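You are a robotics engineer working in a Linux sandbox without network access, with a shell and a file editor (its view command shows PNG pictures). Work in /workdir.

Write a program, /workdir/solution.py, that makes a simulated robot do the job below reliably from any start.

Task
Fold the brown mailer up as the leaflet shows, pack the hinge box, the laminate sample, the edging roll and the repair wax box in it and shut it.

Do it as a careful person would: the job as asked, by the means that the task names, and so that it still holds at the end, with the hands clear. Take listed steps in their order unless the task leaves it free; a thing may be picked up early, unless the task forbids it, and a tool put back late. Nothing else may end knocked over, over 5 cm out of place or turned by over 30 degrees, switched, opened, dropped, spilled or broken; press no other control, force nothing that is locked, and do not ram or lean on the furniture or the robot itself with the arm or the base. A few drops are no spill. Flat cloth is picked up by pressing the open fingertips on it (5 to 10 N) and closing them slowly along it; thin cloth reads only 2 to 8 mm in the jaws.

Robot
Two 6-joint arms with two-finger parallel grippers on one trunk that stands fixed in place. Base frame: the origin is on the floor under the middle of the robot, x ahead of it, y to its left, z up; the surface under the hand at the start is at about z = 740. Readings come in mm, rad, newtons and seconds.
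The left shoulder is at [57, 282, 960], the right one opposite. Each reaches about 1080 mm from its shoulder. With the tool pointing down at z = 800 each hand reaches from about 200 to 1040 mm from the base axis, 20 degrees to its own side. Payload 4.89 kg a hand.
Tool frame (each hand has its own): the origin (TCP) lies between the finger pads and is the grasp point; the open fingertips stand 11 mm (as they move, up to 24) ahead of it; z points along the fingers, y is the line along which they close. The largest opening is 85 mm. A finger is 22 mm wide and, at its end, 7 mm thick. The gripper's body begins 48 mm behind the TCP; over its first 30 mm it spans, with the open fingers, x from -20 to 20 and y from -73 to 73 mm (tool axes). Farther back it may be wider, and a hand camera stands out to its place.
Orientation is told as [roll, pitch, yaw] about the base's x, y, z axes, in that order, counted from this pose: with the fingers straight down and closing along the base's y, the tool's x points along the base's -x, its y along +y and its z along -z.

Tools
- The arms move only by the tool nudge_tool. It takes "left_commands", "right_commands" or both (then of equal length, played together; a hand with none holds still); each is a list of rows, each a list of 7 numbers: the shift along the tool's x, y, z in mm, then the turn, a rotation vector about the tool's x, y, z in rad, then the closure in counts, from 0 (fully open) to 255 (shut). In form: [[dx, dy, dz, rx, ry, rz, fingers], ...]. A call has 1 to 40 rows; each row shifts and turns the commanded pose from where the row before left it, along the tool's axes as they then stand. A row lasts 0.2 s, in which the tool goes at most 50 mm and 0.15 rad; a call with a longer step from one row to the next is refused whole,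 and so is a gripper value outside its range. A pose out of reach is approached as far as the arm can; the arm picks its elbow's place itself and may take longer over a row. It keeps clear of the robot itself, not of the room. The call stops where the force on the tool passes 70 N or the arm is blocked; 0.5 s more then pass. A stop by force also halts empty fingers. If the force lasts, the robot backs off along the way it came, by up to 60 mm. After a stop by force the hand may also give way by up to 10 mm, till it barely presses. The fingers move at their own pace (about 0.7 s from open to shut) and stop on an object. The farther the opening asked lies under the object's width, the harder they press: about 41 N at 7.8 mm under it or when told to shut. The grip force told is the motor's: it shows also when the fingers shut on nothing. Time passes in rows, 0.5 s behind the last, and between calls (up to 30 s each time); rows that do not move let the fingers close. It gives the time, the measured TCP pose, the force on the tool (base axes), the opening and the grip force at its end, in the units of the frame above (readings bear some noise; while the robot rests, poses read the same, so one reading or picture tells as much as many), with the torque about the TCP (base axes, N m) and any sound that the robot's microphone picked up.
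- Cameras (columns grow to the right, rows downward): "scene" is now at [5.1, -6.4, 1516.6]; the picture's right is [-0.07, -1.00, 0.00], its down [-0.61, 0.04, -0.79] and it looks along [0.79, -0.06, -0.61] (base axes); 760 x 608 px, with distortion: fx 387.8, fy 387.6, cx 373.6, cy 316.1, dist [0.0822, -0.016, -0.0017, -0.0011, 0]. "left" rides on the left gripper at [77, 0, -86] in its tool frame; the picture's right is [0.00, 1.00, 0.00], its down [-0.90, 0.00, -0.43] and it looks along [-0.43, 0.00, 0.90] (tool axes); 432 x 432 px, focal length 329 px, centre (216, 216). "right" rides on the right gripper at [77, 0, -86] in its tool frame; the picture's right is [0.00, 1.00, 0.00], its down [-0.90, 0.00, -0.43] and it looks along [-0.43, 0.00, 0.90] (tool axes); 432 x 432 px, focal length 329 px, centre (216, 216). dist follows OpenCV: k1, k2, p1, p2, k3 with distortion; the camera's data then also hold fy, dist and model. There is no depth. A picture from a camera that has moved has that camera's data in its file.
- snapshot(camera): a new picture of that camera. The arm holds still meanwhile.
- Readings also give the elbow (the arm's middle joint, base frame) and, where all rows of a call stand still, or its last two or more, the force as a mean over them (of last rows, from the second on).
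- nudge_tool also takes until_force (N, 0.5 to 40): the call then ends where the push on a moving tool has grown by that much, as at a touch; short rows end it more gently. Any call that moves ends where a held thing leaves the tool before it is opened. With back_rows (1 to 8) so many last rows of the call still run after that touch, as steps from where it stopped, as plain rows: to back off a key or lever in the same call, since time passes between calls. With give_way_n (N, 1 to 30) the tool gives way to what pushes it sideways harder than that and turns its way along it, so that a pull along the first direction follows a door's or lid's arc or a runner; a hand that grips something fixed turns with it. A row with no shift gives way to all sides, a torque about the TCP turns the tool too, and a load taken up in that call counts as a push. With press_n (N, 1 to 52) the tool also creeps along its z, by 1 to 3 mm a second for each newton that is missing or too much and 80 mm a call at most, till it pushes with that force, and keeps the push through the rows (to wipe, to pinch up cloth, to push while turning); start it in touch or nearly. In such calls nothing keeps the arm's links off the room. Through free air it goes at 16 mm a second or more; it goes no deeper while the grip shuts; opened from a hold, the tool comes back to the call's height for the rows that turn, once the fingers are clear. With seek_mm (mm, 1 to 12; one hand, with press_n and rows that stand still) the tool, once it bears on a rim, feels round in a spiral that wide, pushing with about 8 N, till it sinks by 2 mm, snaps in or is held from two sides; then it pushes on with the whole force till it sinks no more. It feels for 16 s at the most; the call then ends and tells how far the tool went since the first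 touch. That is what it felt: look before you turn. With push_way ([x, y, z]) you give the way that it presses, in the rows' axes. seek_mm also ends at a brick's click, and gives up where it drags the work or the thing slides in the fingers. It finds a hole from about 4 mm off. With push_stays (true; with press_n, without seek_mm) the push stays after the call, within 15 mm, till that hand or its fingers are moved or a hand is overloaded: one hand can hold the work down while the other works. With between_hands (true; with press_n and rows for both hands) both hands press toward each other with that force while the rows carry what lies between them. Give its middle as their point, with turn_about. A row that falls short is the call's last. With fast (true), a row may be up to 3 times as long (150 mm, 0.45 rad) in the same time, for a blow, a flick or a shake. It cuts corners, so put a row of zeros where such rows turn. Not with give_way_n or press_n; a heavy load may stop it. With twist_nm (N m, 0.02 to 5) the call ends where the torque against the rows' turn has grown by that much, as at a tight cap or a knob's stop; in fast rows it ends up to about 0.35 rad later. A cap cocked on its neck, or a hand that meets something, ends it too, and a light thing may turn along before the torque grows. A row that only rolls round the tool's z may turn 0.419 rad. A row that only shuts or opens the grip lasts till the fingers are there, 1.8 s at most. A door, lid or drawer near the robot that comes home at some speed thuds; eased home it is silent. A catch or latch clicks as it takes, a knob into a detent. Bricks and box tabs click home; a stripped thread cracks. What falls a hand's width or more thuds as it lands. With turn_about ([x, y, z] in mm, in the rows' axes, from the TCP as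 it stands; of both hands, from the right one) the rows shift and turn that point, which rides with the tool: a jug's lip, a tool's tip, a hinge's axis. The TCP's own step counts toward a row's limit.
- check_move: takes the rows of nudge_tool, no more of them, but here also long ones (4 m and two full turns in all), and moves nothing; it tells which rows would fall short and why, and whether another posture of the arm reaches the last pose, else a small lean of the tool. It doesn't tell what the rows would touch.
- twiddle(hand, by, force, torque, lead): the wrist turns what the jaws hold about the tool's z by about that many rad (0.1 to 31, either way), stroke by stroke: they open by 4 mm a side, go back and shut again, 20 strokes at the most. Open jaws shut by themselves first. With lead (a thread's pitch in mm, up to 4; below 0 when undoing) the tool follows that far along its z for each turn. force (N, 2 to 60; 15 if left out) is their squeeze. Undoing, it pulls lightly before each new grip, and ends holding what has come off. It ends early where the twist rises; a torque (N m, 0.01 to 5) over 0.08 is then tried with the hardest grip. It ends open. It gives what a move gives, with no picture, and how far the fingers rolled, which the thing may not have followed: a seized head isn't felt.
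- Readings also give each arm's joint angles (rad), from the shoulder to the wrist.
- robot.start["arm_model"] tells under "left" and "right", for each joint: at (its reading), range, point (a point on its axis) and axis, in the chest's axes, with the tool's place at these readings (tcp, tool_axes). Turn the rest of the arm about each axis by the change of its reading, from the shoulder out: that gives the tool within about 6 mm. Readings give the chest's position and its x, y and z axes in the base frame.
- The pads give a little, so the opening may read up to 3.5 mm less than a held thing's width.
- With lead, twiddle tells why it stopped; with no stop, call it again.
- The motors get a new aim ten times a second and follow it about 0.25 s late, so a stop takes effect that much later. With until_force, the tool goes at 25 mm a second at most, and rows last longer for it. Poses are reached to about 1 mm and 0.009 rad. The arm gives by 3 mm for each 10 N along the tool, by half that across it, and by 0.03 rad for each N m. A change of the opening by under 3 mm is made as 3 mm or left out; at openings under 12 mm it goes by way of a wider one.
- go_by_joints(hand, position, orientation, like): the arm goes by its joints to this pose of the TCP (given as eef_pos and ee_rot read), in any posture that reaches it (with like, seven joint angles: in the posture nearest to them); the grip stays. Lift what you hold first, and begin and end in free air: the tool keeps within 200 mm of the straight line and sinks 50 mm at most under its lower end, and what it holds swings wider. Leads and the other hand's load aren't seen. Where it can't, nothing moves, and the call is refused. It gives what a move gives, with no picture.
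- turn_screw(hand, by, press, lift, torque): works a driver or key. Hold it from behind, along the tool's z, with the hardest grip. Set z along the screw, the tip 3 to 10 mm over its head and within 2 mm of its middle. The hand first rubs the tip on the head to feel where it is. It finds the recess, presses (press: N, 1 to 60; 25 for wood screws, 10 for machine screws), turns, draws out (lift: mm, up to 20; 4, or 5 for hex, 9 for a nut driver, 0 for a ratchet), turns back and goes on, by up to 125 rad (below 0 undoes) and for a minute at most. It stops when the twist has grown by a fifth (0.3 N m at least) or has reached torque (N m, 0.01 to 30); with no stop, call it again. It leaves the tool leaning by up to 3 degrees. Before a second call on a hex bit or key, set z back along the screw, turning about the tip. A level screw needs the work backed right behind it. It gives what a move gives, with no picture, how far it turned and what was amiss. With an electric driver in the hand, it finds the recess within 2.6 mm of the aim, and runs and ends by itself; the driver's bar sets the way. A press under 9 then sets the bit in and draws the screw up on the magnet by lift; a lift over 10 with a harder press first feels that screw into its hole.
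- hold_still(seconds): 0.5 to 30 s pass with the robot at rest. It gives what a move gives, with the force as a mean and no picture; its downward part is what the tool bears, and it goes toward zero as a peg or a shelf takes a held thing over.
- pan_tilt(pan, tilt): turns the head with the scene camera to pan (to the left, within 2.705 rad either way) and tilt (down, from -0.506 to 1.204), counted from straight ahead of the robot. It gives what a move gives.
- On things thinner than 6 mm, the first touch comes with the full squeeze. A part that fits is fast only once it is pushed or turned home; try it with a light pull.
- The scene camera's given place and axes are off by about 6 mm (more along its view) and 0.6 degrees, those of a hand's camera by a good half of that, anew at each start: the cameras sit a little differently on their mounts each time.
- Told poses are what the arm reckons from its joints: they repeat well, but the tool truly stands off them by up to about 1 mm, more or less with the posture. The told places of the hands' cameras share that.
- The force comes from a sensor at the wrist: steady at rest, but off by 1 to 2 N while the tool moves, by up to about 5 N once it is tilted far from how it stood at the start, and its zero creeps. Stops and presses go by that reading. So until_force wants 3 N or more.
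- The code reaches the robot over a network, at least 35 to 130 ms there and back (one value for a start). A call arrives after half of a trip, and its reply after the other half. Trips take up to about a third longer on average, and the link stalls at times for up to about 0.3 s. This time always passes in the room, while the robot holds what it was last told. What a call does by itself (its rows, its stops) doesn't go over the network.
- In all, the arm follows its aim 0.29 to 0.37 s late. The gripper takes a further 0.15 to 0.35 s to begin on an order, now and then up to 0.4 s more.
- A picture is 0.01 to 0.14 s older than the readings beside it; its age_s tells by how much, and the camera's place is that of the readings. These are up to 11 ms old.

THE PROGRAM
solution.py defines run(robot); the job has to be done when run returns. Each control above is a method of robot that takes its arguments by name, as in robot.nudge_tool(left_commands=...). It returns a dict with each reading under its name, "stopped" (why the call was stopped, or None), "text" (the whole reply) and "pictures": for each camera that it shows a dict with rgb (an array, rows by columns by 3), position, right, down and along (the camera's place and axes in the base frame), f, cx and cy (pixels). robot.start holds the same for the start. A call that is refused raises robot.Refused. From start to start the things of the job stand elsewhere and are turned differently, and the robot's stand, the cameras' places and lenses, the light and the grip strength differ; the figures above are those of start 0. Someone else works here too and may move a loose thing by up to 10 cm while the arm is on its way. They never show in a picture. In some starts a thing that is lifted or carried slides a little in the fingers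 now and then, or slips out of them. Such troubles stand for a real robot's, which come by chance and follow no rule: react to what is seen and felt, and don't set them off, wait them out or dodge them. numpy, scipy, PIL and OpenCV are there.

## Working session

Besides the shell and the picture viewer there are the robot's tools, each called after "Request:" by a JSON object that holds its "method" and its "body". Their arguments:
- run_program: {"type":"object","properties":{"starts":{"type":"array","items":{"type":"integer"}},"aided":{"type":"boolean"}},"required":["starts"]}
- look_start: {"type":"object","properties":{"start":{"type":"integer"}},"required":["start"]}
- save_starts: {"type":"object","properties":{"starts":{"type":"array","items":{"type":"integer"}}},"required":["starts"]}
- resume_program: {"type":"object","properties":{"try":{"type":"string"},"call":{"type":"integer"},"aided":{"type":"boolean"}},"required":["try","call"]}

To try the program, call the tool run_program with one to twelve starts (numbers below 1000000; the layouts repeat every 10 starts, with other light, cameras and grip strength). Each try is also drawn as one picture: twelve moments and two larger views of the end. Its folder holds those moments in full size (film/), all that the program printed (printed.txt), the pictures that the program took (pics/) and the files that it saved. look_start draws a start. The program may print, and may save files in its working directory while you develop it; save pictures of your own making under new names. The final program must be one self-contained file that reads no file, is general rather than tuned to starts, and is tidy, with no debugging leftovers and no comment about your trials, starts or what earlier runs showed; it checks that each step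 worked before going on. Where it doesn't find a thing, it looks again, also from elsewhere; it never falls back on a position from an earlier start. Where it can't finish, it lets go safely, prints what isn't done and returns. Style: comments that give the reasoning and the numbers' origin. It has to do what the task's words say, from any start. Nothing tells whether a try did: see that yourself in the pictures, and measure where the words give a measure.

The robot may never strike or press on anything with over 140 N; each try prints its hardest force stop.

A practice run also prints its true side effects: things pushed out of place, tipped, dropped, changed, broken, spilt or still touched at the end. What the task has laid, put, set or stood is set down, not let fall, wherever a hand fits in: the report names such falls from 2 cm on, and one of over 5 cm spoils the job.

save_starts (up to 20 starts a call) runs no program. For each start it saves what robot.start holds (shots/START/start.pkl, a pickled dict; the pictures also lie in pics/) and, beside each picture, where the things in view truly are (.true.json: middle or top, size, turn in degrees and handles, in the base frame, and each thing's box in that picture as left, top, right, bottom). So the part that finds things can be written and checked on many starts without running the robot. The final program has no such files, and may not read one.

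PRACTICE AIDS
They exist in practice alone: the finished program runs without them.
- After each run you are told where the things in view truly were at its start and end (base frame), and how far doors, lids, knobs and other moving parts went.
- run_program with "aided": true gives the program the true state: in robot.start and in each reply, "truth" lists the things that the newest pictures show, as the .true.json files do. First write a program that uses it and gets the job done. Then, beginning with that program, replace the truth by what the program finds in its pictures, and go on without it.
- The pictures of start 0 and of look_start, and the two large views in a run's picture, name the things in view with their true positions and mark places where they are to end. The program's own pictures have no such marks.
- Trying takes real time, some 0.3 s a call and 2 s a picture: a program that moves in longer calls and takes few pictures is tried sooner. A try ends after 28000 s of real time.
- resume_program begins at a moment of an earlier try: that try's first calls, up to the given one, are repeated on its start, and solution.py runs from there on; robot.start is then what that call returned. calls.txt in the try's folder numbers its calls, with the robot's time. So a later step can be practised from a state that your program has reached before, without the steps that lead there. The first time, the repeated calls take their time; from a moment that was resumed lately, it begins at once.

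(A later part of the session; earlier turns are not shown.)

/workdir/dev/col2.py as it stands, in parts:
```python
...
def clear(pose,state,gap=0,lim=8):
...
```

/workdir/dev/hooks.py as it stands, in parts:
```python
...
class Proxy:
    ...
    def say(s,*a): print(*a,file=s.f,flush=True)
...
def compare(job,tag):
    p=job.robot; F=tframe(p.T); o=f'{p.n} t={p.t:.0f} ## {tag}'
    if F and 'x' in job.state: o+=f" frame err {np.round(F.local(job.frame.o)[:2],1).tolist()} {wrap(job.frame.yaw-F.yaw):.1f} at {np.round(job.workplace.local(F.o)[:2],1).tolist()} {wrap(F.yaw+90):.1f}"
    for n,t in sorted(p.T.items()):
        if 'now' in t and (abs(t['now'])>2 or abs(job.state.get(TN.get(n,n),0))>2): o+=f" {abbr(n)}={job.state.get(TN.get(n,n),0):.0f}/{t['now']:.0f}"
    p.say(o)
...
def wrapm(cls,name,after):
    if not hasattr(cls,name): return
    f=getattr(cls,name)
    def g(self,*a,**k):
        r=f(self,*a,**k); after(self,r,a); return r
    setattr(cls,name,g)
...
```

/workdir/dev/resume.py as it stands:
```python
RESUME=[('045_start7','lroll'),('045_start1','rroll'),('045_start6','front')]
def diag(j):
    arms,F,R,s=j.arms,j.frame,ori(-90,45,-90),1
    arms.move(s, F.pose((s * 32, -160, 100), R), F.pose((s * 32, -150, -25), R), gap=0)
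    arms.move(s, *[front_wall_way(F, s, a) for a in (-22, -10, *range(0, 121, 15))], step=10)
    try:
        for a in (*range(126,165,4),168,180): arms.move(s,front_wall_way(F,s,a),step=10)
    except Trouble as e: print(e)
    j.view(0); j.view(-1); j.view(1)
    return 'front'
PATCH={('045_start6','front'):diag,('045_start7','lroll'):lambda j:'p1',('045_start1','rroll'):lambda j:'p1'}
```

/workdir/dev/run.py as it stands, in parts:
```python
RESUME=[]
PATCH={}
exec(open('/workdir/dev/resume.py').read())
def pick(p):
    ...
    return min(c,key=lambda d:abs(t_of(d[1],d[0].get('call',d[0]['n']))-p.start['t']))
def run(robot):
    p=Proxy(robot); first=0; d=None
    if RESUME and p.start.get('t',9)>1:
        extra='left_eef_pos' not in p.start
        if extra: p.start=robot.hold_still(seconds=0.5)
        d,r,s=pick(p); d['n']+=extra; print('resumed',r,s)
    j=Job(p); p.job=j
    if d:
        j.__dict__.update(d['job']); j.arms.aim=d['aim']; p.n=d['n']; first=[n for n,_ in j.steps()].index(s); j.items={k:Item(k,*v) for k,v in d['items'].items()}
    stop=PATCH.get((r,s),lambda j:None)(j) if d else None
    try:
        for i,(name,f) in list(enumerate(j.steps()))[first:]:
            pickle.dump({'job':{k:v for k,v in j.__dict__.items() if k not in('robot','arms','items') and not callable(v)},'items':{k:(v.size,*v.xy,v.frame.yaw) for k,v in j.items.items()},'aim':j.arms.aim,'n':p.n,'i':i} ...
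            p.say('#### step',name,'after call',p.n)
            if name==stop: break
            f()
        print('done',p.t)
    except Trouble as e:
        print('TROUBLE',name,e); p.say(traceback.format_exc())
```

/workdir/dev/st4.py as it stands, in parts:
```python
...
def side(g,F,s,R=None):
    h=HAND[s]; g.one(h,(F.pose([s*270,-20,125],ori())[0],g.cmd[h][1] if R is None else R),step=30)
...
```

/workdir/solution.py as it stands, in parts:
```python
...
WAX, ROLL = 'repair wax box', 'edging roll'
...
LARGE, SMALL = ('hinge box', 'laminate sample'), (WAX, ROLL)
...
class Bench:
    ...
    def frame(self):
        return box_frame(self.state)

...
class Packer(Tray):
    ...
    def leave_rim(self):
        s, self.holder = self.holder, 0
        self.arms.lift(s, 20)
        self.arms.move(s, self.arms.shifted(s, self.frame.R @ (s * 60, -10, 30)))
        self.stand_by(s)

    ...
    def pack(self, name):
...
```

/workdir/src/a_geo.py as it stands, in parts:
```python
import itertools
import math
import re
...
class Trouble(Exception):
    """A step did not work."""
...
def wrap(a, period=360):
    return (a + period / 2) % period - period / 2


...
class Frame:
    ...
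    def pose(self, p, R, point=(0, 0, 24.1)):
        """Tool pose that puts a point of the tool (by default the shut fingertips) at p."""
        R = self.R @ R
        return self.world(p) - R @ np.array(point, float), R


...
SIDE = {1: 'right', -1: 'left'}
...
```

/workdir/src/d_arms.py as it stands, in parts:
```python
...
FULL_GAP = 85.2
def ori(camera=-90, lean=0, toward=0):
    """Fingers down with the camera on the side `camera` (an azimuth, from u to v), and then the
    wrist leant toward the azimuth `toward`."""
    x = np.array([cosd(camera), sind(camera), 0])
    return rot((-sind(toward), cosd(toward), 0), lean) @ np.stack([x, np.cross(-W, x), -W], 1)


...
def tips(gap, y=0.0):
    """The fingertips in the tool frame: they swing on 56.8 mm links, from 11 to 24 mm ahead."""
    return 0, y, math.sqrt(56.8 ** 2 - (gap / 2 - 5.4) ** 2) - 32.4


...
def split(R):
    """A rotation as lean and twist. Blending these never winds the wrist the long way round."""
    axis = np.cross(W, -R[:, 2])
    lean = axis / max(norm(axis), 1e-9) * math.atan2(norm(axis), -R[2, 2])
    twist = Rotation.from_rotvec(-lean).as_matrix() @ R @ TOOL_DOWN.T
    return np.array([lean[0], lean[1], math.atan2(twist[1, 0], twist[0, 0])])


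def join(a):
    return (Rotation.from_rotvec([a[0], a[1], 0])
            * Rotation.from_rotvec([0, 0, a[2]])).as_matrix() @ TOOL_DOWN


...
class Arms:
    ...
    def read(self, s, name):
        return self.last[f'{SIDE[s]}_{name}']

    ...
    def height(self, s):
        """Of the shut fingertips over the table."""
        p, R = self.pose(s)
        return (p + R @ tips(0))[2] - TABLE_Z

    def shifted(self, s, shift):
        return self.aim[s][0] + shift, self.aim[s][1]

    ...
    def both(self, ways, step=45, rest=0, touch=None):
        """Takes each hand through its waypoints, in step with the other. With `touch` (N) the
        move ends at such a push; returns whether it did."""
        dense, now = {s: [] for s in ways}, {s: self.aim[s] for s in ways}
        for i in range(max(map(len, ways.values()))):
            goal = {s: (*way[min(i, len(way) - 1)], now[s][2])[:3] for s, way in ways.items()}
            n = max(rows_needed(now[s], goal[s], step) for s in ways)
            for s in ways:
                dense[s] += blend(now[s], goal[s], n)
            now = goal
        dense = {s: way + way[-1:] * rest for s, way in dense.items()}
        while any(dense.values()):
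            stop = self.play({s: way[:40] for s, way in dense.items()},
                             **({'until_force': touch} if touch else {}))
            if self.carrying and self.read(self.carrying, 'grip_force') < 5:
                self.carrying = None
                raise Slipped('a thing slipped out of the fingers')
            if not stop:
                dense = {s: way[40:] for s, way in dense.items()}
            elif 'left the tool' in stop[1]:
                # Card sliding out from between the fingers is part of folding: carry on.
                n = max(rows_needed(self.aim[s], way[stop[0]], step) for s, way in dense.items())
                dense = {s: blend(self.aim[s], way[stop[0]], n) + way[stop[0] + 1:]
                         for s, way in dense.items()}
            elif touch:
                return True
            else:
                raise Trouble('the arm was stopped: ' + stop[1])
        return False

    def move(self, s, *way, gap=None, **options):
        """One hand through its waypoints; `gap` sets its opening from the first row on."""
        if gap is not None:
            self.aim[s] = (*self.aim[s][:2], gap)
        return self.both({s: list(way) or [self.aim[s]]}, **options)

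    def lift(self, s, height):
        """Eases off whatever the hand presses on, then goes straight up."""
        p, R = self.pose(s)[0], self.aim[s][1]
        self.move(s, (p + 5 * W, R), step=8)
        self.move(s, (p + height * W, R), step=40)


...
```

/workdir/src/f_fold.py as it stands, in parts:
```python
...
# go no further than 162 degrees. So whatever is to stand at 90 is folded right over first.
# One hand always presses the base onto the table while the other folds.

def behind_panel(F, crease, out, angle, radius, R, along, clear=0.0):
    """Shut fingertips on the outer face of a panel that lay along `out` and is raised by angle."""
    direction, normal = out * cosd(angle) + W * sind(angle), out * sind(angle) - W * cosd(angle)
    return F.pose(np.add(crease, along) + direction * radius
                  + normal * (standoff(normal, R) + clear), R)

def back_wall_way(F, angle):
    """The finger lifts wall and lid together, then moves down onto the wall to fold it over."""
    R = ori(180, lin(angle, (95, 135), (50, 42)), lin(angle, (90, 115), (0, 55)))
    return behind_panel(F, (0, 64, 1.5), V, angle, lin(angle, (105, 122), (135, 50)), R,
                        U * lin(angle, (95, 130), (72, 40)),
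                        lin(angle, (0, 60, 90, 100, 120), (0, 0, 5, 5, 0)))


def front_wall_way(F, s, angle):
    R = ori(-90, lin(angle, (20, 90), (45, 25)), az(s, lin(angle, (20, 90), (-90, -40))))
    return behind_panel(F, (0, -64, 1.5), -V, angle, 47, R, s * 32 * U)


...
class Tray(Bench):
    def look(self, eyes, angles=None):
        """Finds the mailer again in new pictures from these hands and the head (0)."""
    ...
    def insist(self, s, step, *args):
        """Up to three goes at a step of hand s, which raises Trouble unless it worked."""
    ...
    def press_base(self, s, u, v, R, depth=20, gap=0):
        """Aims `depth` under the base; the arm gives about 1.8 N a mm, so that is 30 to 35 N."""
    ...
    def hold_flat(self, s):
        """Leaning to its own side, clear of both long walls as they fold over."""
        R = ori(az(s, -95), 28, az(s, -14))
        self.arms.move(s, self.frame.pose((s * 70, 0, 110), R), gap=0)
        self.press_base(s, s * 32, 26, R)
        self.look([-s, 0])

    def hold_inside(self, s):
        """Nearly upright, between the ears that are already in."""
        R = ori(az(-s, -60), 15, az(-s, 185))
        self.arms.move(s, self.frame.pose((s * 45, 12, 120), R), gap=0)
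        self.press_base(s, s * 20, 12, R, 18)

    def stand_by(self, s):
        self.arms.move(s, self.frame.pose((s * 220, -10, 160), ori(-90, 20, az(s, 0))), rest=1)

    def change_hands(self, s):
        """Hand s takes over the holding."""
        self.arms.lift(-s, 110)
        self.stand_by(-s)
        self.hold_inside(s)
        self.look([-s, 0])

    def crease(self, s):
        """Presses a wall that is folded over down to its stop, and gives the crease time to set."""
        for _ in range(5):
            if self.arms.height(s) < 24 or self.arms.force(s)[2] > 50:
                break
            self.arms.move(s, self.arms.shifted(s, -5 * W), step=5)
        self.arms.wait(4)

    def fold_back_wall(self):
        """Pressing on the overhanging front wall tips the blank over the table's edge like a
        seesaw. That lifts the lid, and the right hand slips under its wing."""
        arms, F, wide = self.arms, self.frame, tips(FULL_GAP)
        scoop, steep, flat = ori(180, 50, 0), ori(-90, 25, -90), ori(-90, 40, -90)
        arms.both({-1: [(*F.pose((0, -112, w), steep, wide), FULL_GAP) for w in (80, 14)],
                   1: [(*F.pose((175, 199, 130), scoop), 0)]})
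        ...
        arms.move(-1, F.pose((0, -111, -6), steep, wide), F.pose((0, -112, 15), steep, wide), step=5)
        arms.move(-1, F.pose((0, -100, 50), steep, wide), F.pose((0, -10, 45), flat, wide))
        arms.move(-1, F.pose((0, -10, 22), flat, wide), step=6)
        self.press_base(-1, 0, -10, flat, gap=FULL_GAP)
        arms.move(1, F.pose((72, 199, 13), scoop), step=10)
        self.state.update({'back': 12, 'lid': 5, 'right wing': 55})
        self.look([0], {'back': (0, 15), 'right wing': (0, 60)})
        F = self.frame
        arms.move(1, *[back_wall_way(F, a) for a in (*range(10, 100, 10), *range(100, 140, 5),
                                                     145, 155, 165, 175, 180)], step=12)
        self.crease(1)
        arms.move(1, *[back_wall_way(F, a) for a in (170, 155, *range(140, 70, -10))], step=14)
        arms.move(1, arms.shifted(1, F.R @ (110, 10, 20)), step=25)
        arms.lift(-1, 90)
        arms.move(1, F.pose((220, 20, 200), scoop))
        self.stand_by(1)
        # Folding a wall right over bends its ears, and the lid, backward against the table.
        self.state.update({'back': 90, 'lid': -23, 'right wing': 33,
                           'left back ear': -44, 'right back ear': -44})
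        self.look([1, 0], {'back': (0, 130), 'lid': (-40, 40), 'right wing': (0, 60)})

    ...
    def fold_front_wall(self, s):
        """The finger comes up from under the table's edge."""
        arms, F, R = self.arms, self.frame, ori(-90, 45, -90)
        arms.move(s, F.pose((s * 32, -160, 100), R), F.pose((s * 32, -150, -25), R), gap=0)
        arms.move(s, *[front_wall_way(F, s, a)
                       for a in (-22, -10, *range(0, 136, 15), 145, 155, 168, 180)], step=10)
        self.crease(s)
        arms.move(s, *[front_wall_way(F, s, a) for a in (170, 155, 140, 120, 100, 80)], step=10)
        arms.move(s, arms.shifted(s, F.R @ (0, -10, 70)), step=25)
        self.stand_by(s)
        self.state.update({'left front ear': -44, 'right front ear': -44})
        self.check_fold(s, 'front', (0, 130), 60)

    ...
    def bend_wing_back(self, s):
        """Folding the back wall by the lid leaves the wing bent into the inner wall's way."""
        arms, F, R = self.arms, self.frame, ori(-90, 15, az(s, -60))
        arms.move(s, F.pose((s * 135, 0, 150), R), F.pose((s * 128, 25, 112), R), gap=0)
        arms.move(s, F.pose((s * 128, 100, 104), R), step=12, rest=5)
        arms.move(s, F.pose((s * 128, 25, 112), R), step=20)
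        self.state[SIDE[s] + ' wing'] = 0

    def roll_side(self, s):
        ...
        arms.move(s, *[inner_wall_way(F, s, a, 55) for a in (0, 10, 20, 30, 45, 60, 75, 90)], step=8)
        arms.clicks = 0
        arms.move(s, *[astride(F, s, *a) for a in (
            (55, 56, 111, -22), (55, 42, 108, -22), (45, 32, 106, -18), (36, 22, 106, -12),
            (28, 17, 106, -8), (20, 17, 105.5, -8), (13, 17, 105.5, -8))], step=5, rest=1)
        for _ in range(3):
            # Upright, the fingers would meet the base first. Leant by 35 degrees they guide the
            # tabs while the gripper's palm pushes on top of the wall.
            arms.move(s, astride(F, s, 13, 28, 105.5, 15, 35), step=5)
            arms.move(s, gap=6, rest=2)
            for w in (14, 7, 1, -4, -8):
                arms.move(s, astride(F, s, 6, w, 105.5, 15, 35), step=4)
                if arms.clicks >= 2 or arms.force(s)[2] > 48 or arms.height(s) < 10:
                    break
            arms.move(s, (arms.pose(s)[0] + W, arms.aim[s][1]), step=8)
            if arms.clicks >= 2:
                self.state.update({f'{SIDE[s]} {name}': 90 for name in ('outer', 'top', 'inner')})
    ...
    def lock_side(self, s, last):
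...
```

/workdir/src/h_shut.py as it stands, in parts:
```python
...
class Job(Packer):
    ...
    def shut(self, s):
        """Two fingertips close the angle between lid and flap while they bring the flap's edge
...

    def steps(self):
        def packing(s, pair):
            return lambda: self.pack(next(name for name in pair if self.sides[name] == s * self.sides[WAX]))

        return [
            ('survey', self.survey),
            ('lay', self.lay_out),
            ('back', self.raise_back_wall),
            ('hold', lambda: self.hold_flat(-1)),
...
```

```bash
cd /workdir; grep -E "roll_side|flatten|look|slide_in" runs/046_start7/log.txt | cut -c1-215; echo; cut -c1-200 runs/047_start6/log.txt
```

```text
126 roll_side:1222 L[-153,-99,-29]F[-1,2,0] R[21,14,3]F[1,1,34] | [0,1,1]y-1 bw=92 fw=92 lfe=88 l=-19 rbe=88 rfe=88
127 roll_side:1223 L[-153,-59,-28]F[0,2,0] R[21,14,3]F[1,0,35] | [0,1,1]y-1 bw=92 fw=92 lfe=88 l=-19 rbe=88 rfe=88
128 roll_side:1224 L[-116,-60,46]F[-3,1,0] R[21,14,3]F[2,1,34] | [0,1,1]y-1 bw=89 fw=92 lbe=89 lfe=90 low=87 rbe=88 rfe=88
129 roll_side:1226 L[-142,-21,111]F[0,0,0] R[21,14,3]F[1,0,35] | [0,1,1]y-1 bw=89 fw=92 lfe=89 liw=3 low=77 lwt=3 rbe=88 rfe=88
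130 roll_side:1229 L[-143,-22,115]F[-1,0,0]g56/0 R[21,14,3]F[1,1,35] | [0,1,1]y-1 bw=89 fw=92 lfe=90 liw=4 low=88 lwt=4 rbe=88 rfe=88
131 roll_side:1230 L[-88,-21,65]F[-1,1,4]g56/0 R[21,14,3]F[1,1,34] | [0,1,1]y-1 bw=89 fw=92 lbe=90 lfe=90 liw=25 low=90 lwt=68 rbe=88 rfe=88
132 roll_side:1232 L[-99,-8,15]F[2,-1,0]g14/3 R[21,14,3]F[1,1,34] | [0,1,1]y-1 bw=89 fw=91 lbe=90 lfe=90 liw=103 low=90 lwt=71 rbe=88 rfe=88
133 roll_side:1238 L[-100,4,20]F[0,2,0]g14/2 R[20,15,4]F[0,-1,4] | [-1,1,1]y-1 bw=89 fw=91 lbe=90 lfe=90 liw=105 low=90 lwt=70 rbe=88 rfe=87 TEXT ['stopped in row 3 (left hand): the held thing left the tool; the com
134 roll_side:1238 R[21,15,3]F[2,3,32] | [-1,1,1]y-1 bw=89 fw=91 lbe=90 lfe=90 liw=105 low=90 lwt=70 rbe=88 rfe=87
135 roll_side:1238 L[-99,13,28]F[-1,-1,-1]g14/2 R[21,14,3]F[2,4,32] | [-1,1,1]y-1 bw=89 fw=91 lbe=90 lfe=90 liw=106 low=90 lwt=68 rbe=88 rfe=87
136 roll_side:1239 L[-101,14,28]F[-8,-1,0]g10/16 R[21,14,3]F[2,4,32] | [-1,1,1]y-1 bw=89 fw=91 lbe=90 lfe=90 liw=113 low=90 lwt=67 rbe=88 rfe=87
137 roll_side:1241 L[-101,15,24]F[-6,0,20]g10/16 R[21,14,3]F[2,4,31] | [-1,1,1]y-1 bw=89 fw=91 lbe=90 lfe=90 liw=112 low=90 lwt=68 rbe=88 rfe=87
138 roll_side:1241 L[-101,15,17]F[-6,0,20]g10/16 R[21,14,3]F[2,5,31] | [-1,1,1]y-1 bw=89 fw=91 lbe=90 lfe=90 liw=111 low=90 lwt=69 rbe=88 rfe=87
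139 roll_side:1241 L[-101,15,14]F[-7,-2,28]g10/16 R[21,14,3]F[2,5,31] | [-1,1,1]y-1 bw=89 fw=91 lbe=90 lfe=90 liw=100 low=90 lwt=80 rbe=88 rfe=87 TEXT ['heard: click,click']
140 roll_side:1244 L[-101,15,14]F[-1,5,0]g10/16 R[21,14,3]F[2,3,32] | [-1,1,1]y-1 bw=89 fw=91 lbe=90 lfe=90 liw=100 low=90 lwt=80 rbe=88 rfe=87
144 flatten_top:1258 L[-99,-15,85]F[0,0,0] R[21,14,3]F[2,3,32] | [-1,1,1]y-1 bw=89 fw=91 lbe=90 lfe=90 liw=100 low=90 lwt=79 rbe=88 rfe=87
145 flatten_top:1259 L[-97,-16,64]F[-1,-9,32] R[21,14,3]F[2,5,30] | [-1,1,1]y-1 bw=89 fw=91 lbe=90 lfe=90 liw=86 low=90 lwt=94 rbe=88 rfe=87
146 flatten_top:1260 L[-97,-16,68]F[0,0,0] R[21,14,3]F[3,3,32] | [-1,1,1]y-1 bw=89 fw=91 lbe=90 lfe=90 liw=86 low=90 lwt=93 rbe=88 rfe=87
147 flatten_top:1260 L[-97,-16,114]F[0,0,0] R[21,14,3]F[2,4,31] | [-1,1,1]y-1 bw=89 fw=91 lfe=90 liw=86 low=90 lwt=93 rbe=88 rfe=87
162 roll_side:1222 L[-20,10,3]F[-4,-3,35] R[153,-99,-29]F[1,-1,0] | [0,0,1]y-0 bw=88 fw=91 liw=86 low=90 lwt=93 l=-26 rfe=87
163 roll_side:1223 L[-20,10,3]F[-4,-3,34] R[154,-59,-28]F[1,-1,-1] | [0,0,1]y-0 bw=88 fw=91 liw=86 low=90 lwt=93 l=-26 rfe=87
164 roll_side:1224 L[-20,11,3]F[-4,-2,34] R[115,-60,46]F[3,0,-2] | [0,0,1]y-0 bw=88 fw=91 liw=86 low=90 lwt=93 rbe=89 rfe=90 row=87
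165 roll_side:1226 L[-20,11,3]F[-3,-2,33] R[143,-21,111]F[1,-1,0] | [0,0,1]y-0 bw=88 fw=91 liw=86 low=90 lwt=93 rfe=89 riw=2 rlw=-4 row=76 rwt=3
166 roll_side:1229 L[-20,11,3]F[-4,-2,34] R[143,-21,115]F[1,-1,-1]g55/0 | [0,0,1]y-0 bw=88 fw=91 liw=86 low=90 lwt=93 rfe=90 riw=4 rlw=-4 row=87 rwt=4
167 roll_side:1230 L[-20,11,3]F[-4,-2,34] R[88,-21,65]F[1,0,3]g55/0 | [0,0,1]y-0 bw=88 fw=91 liw=86 low=90 lwt=93 rbe=90 rfe=90 riw=12 row=90 rwt=80
168 roll_side:1232 L[-19,10,3]F[-2,-2,33] R[97,-8,18]F[-7,-3,4]g18/15 | [1,0,1]y-0 bw=88 fw=91 liw=86 low=90 lwt=93 rbe=90 rfe=90 riw=91 row=89 rwt=78
169 roll_side:1238 L[-19,12,3]F[-1,3,32] R[100,14,27]F[0,-7,2]g14/6 | [2,3,1]y2 bw=88 fw=91 liw=86 low=90 lwt=93 rbe=90 rfe=90 riw=103 row=90 rwt=71
170 roll_side:1239 L[-19,12,3]F[-1,3,32] R[101,14,27]F[6,-6,1]g10/16 | [2,3,1]y2 bw=88 fw=91 liw=86 low=90 lwt=93 rbe=90 rfe=90 riw=109 row=90 rwt=71
171 roll_side:1241 L[-19,12,3]F[-1,3,31] R[101,16,22]F[3,-4,20]g10/16 | [2,3,1]y2 bw=89 fw=91 liw=86 low=90 lwt=93 rbe=90 rfe=90 riw=100 row=90 rwt=80 TEXT ['heard: click,click']
172 roll_side:1244 L[-19,12,3]F[-1,3,32] R[102,16,21]F[-1,-3,1]g10/16 | [2,3,1]y2 bw=89 fw=91 liw=86 low=90 lwt=93 rbe=90 rfe=90 riw=100 row=90 rwt=80
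173 slide_in:1265 L[-19,11,7]F[-1,0,0] | [2,7,2]y-0 bw=89 fw=91 liw=86 low=90 lwt=93 rbe=90 rfe=90 riw=100 row=90 rwt=80
174 slide_in:1265 L[-19,12,112]F[-1,0,-1] | [2,7,2]y-0 bw=89 fw=91 liw=86 lwt=93 l=-26 rbe=90 rfe=90 riw=100 row=90 rwt=80
176 slide_in:1268 R[103,59,21]F[1,-2,4]g10/14 | [3,50,2]y-0 bw=89 fw=91 lwt=93 l=-26 rbe=90 rfe=90 riw=100 rlw=-4 row=90 rwt=80
180 flatten_top:1258 R[99,-14,83]F[1,0,1] | [2,7,1]y-0 bw=89 fw=91 lwt=93 l=-26 rbe=90 rfe=90 riw=99 rlw=-4 row=90 rwt=80
181 flatten_top:1259 R[98,-14,64]F[1,-8,31] | [2,7,2]y-0 bw=89 fw=91 lwt=93 l=-26 rbe=90 rfe=90 riw=86 rlw=-4 row=90 rwt=94
182 flatten_top:1260 R[99,-13,67]F[1,-1,0] | [2,7,1]y-0 bw=89 fw=91 lwt=93 l=-26 rbe=90 rfe=90 riw=86 rlw=-4 row=90 rwt=93
183 flatten_top:1260 R[99,-13,112]F[-1,-1,0] | [2,7,1]y-0 bw=89 fw=91 lwt=93 l=-26 rbe=90 rfe=90 riw=86 rlw=-4 row=90 rwt=93

117 diag:4 L[-32,27,4]F[1,3,40] R[32,-151,-27]F[-1,1,2] | [0,1,1]y-0 bw=90 lbe=-44 l=-24
118 diag:5 L[-32,27,4]F[1,3,40] R[33,-51,46]F[-1,-4,-1] | [0,1,1]y-0 bw=90 fw=117 lbe=-44 l=-24
119 diag:7 L[-32,27,4]F[1,3,40] R[33,-47,44]F[-1,-3,1] | [0,1,1]y-0 bw=90 fw=123 lbe=-44 l=-24
120 diag:7 L[-32,27,4]F[1,3,40] R[33,-43,42]F[0,-4,1] | [0,1,1]y-0 bw=90 fw=127 lbe=-44 l=-24
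121 diag:7 L[-32,27,4]F[1,3,40] R[33,-39,40]F[0,-4,1] | [0,1,1]y-0 bw=90 fw=132 lbe=-44 l=-24
122 diag:7 L[-32,27,4]F[1,3,39] R[32,-37,38]F[0,-4,2] | [0,1,1]y-0 bw=90 fw=135 lbe=-44 l=-24
123 diag:7 L[-32,27,4]F[0,3,40] R[32,-35,36]F[0,-7,4] | [0,1,1]y-0 bw=90 fw=138 lbe=-44 lfe=-6 l=-24 rfe=-6
124 diag:7 L[-32,27,4]F[1,3,40] R[32,-32,34]F[-2,-8,4] | [0,1,1]y-0 bw=90 fw=142 lbe=-44 lfe=-13 l=-24 rfe=-13
125 diag:7 L[-32,27,4]F[1,3,40] R[32,-30,32]F[-1,-11,7] | [0,1,1]y-0 bw=90 fw=145 lbe=-44 lfe=-21 l=-24 rfe=-21
126 diag:7 L[-32,27,4]F[1,4,39] R[32,-28,29]F[-1,-12,9] | [0,1,1]y-0 bw=90 fw=148 lbe=-44 lfe=-29 l=-24 rfe=-29
127 diag:7 L[-32,27,4]F[1,3,39] R[33,-27,26]F[-2,-11,10] | [0,1,1]y1 bw=90 fw=151 lbe=-44 lfe=-42 l=-24 rfe=-42
128 diag:7 L[-32,27,4]F[1,3,40] R[33,-23,21]F[-1,-7,7] | [0,1,1]y1 bw=90 fw=158 lbe=-44 lfe=-66 l=-24 rfe=-66
129 diag:7 L[-32,27,4]F[1,3,39] R[33,-22,19]F[1,-10,12] | [0,1,1]y1 bw=90 fw=160 lbe=-44 lfe=-74 l=-24 rfe=-74
130 diag:7 L[-32,27,4]F[1,5,38] R[33,-21,18]F[0,-15,27] | [0,1,1]y1 bw=90 fw=162 lbe=-44 lfe=-79 l=-24 rfe=-77
#### step front after call 133
```

```bash
cd /workdir && python3 - <<'EOF'
p='src/f_fold.py'; t=open(p).read()
def rep(a,b,n=1):
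    global t
    assert t.count(a)>=1,(a,t.count(a)); t=t.replace(a,b)
rep("105.5, 15, 35)","105.5, 8, 35)")
rep('''        arms.move(s, *[front_wall_way(F, s, a)
                       for a in (-22, -10, *range(0, 136, 15), 145, 155, 168, 180)], step=10)
''','''        arms.move(s, *[front_wall_way(F, s, a) for a in (-22, -10, *range(0, 121, 15), *FOLD_OVER)],
                  step=10)
''')
rep('''        arms.move(1, *[back_wall_way(F, a) for a in (*range(10, 100, 10), *range(100, 140, 5),
                                                     145, 155, 165, 175, 180)], step=12)
''','''        arms.move(1, *[back_wall_way(F, a)
                       for a in (*range(10, 100, 10), *range(100, 130, 5), *FOLD_OVER)], step=12)
''')
rep('''# One hand always presses the base onto the table while the other folds.
''','''# One hand always presses the base onto the table while the other folds.

# From 135 degrees on, a long wall's ears wedge on the flat side walls and are bent backward.
# Taken fast, that jolts the holding hand; so these angles follow each other closely.
FOLD_OVER = (130, *range(134, 160, 2), 164, 172, 180)

''')
rep('''        self.stand_by(-s)
        self.hold_inside(s)
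        self.look([-s, 0])
''','''        self.stand_by(-s)
        self.realign(s)
        self.hold_inside(s)
        self.look([-s, 0])

    def realign(self, s):
        """Folding makes the mailer creep, but each side wall has to overhang the table by 15 mm or
        more. Two open fingertips on the base slide it back."""
        arms, F, home, R = self.arms, self.frame, self.workplace, ori()
        if -12 < F.x - home.x < 4 and abs(wrap(F.yaw - home.yaw)) < 2.5:
            return
        arms.move(s, (*F.pose((0, 0, 110), R, tips(FULL_GAP)), FULL_GAP))
        self.press_base(s, 0, 0, R, 9, FULL_GAP)
        self.state.update(x=home.x - 2, yaw=home.yaw)
        arms.move(s, self.frame.pose((0, -2, -6), R, tips(FULL_GAP)), step=4, rest=2)
        arms.lift(s, 110)
        self.look([-s, 0])
''')
rep("        self.state.update({'back': 90, 'lid': -23, 'right wing': 33,","        self.state.update({'back': 90, 'lid': -23, 'right wing': 33,")
rep("        # Folding a wall right over bends its ears, and the lid, backward against the table.\n","        # Folding the wall right over has bent its ears, and the lid, backward.\n")
open(p,'w').write(t)

p='src/d_arms.py'; t=open(p).read()
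rep('''        while any(dense.values()):
''','''        jolts = 0
        while any(dense.values()):
''')
rep('''            if not stop:
                dense = {s: way[40:] for s, way in dense.items()}
            elif 'left the tool' in stop[1]:
                # Card sliding out from between the fingers is part of folding: carry on.
''','''            if not stop:
                dense = {s: way[40:] for s, way in dense.items()}
                continue
            jolt = any(f'{SIDE[s]} hand' in stop[1] for s in SIDE if s not in ways)
            jolts += jolt
            if 'left the tool' in stop[1] or (jolt and jolts < 3):
                # Card sliding out from between the fingers, or jolting the hand that holds the
                # mailer down, is part of folding: carry on.
''')
open(p,'w').write(t)

p='src/h_shut.py'; t=open(p).read()
a=t.index("    def steps(self):")
t=t[:a]+'''    def finish(self):
        self.leave_rim()
        self.look([1, -1, 0], {'lid': (-30, 90)})
        if self.state['lid'] < 84:
            raise Trouble('the lid has come open again')

    def let_go(self):
        """Sets down whatever is held, frees the fingers and takes both hands up."""
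        arms = self.arms
        for s in sorted(SIDE, key=lambda s: s != arms.carrying):
            with contextlib.suppress(Trouble, self.robot.Refused):
                if s == arms.carrying:
                    arms.carrying = None
                    arms.move(s, arms.shifted(s, -arms.height(s) * W), step=6, touch=8)
                if arms.read(s, 'finger_gap') > 4:
                    arms.move(s, gap=min(arms.read(s, 'finger_gap') + 12, FULL_GAP), rest=2)
                arms.lift(s, max(220 - arms.height(s), 10))

    def steps(self):
        """What is to be done, in the leaflet's order. The back wall goes up with the right hand
        under the lid; then the hands take turns, each on its own side."""
        def packing(turn, pair):
            return lambda: self.pack(next(name for name in pair
                                          if self.sides[name] == turn * self.sides[WAX]))

        def fold(*args):
            return lambda: self.insist(*args)

        return [
            ('find the mailer and the things', self.survey),
            ('lay the blank at the edge of the table', self.lay_out),
            ('raise the back wall', self.raise_back_wall),
            ('hold the base with the left hand', lambda: self.hold_flat(-1)),
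            ('raise the front wall', fold(1, self.fold_front_wall)),
            ('fold the right back ear', fold(1, self.fold_ear, 1)),
            ('fold the right front ear', fold(1, self.fold_ear, -1)),
            ('hold the base with the right hand', lambda: self.change_hands(1)),
            ('fold the left back ear', fold(-1, self.fold_ear, 1)),
            ('fold the left front ear', fold(-1, self.fold_ear, -1)),
            ('set the long walls upright', fold(-1, self.square_walls)),
            ('lock the left side wall', lambda: self.lock_side(-1, False)),
            ('hold the tray with the left hand', lambda: self.change_hands(-1)),
            ('bend the right wing out of the way', lambda: self.bend_wing_back(1)),
            ('lock the right side wall', lambda: self.lock_side(1, True)),
            ('pack the first thing', packing(1, LARGE)),
            ('pack the second thing', packing(1, SMALL)),
            ('pack the third thing', packing(-1, LARGE)),
            ('pack the fourth thing', packing(-1, SMALL)),
            ('fold the right wing', fold(1, self.fold_wing)),
            ('fold the left wing', fold(-1, self.fold_wing)),
            ('fold the tuck flap', fold(-1, self.fold_flap)),
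            ('lower the lid', fold(-1, self.lower_lid)),
            ('tuck the flap in and shut the lid', fold(-1, self.shut)),
            ('take the hands away', self.finish),
        ]
'''
open(p,'w').write(t)
p='src/a_geo.py'; t=open(p).read()
t=t.replace("import itertools\n","import contextlib\nimport itertools\n"); open(p,'w').write(t)
open('final_run.py','w').write('''

def run(robot):
    job = Job(robot)
    steps = job.steps()
    for done, (_, step) in enumerate(steps):
        try:
            step()
        except (Trouble, robot.Refused) as trouble:
            job.let_go()
            print(f'Stopped: {trouble}. Not done:', '; '.join(name for name, _ in steps[done:]))
            return
    print('The mailer is folded, packed and shut.')
''')
p='dev/run.py'; t=open(p).read()
t=t.replace("RESUME=[]\n","RESUME=[]\nNAMES='survey lay back hold front rbe rfe swap lbe lfe square lroll swap2 wingb rroll p1 p2 p3 p4 rwing lwing flap lower shut end'.split()\n")
t=t.replace("[n for n,_ in j.steps()].index(s)","NAMES.index(s)").replace("for i,(name,f) in list(enumerate(j.steps()))[first:]:","for i,(name,(_,f)) in list(enumerate(zip(NAMES,j.steps())))[first:]:")
t=t.replace("p.say(traceback.format_exc())","p.say(traceback.format_exc()); j.let_go()")
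open(p,'w').write(t)
EOF
echo "RESUME=[]" > dev/resume.py
cat > mk <<'EOF'
#!/bin/sh
cd /workdir
if [ "$1" = final ]; then cat src/*.py final_run.py > solution.py; else cat src/*.py dev/hooks.py dev/run.py | sed "s#^exec(open('/workdir/dev/resume.py').read())#@@#" | sed -e '/^@@/{r dev/resume.py' -e 'd}' > solution.py; fi
python3 -m py_compile solution.py
EOF
./mk; tail -32 solution.py | head -8; grep -n "stopped in row" runs/045_start6/log.txt | head -1 | cut -c1-50; grep -h -o "stopped in row [0-9]* ([a-z ]*): [a-z ]*" runs/04*/log.txt | sed 's/row [0-9]*//' | sort | uniq -c
```

```text
    p=j.robot; pickle.dump((v.camera,v.picture,j.arms.last and {k:x for k,x in j.arms.last.items() if k not in('pictures','truth')},dict(j.state),j.grey,j.table,p.T),open(f'v{p.n:03d}.pkl','wb'))
wrapm(Bench,'view',_saveview)
RESUME=[]
NAMES='survey lay back hold front rbe rfe swap lbe lfe square lroll swap2 wingb rroll p1 p2 p3 p4 rwing lwing flap lower shut end'.split()
PATCH={}
RESUME=[]
def pick(p):
    def t_of(r,n):
103:118 fold_front_wall:1168 L[-33,28,5]F[-2,-2,6]
      4 stopped in  (left hand): the force on the tool passed its limit at 
      3 stopped in  (left hand): the held thing left the tool
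      1 stopped in  (right hand): the held thing left the tool
```

```bash
cd /workdir && cat >> dev/hooks.py <<'EOF'
_track=track
def track(views,state,angles,slack):
    r=_track(views,state,angles,slack); AG.append(r[1]); return r
AG=[]
def _look(j,r,a): compare(j,f'look {AG}'); AG.clear()
wrapm(Tray,'look',_look)
EOF
./mk
```

```text
(no output)
```

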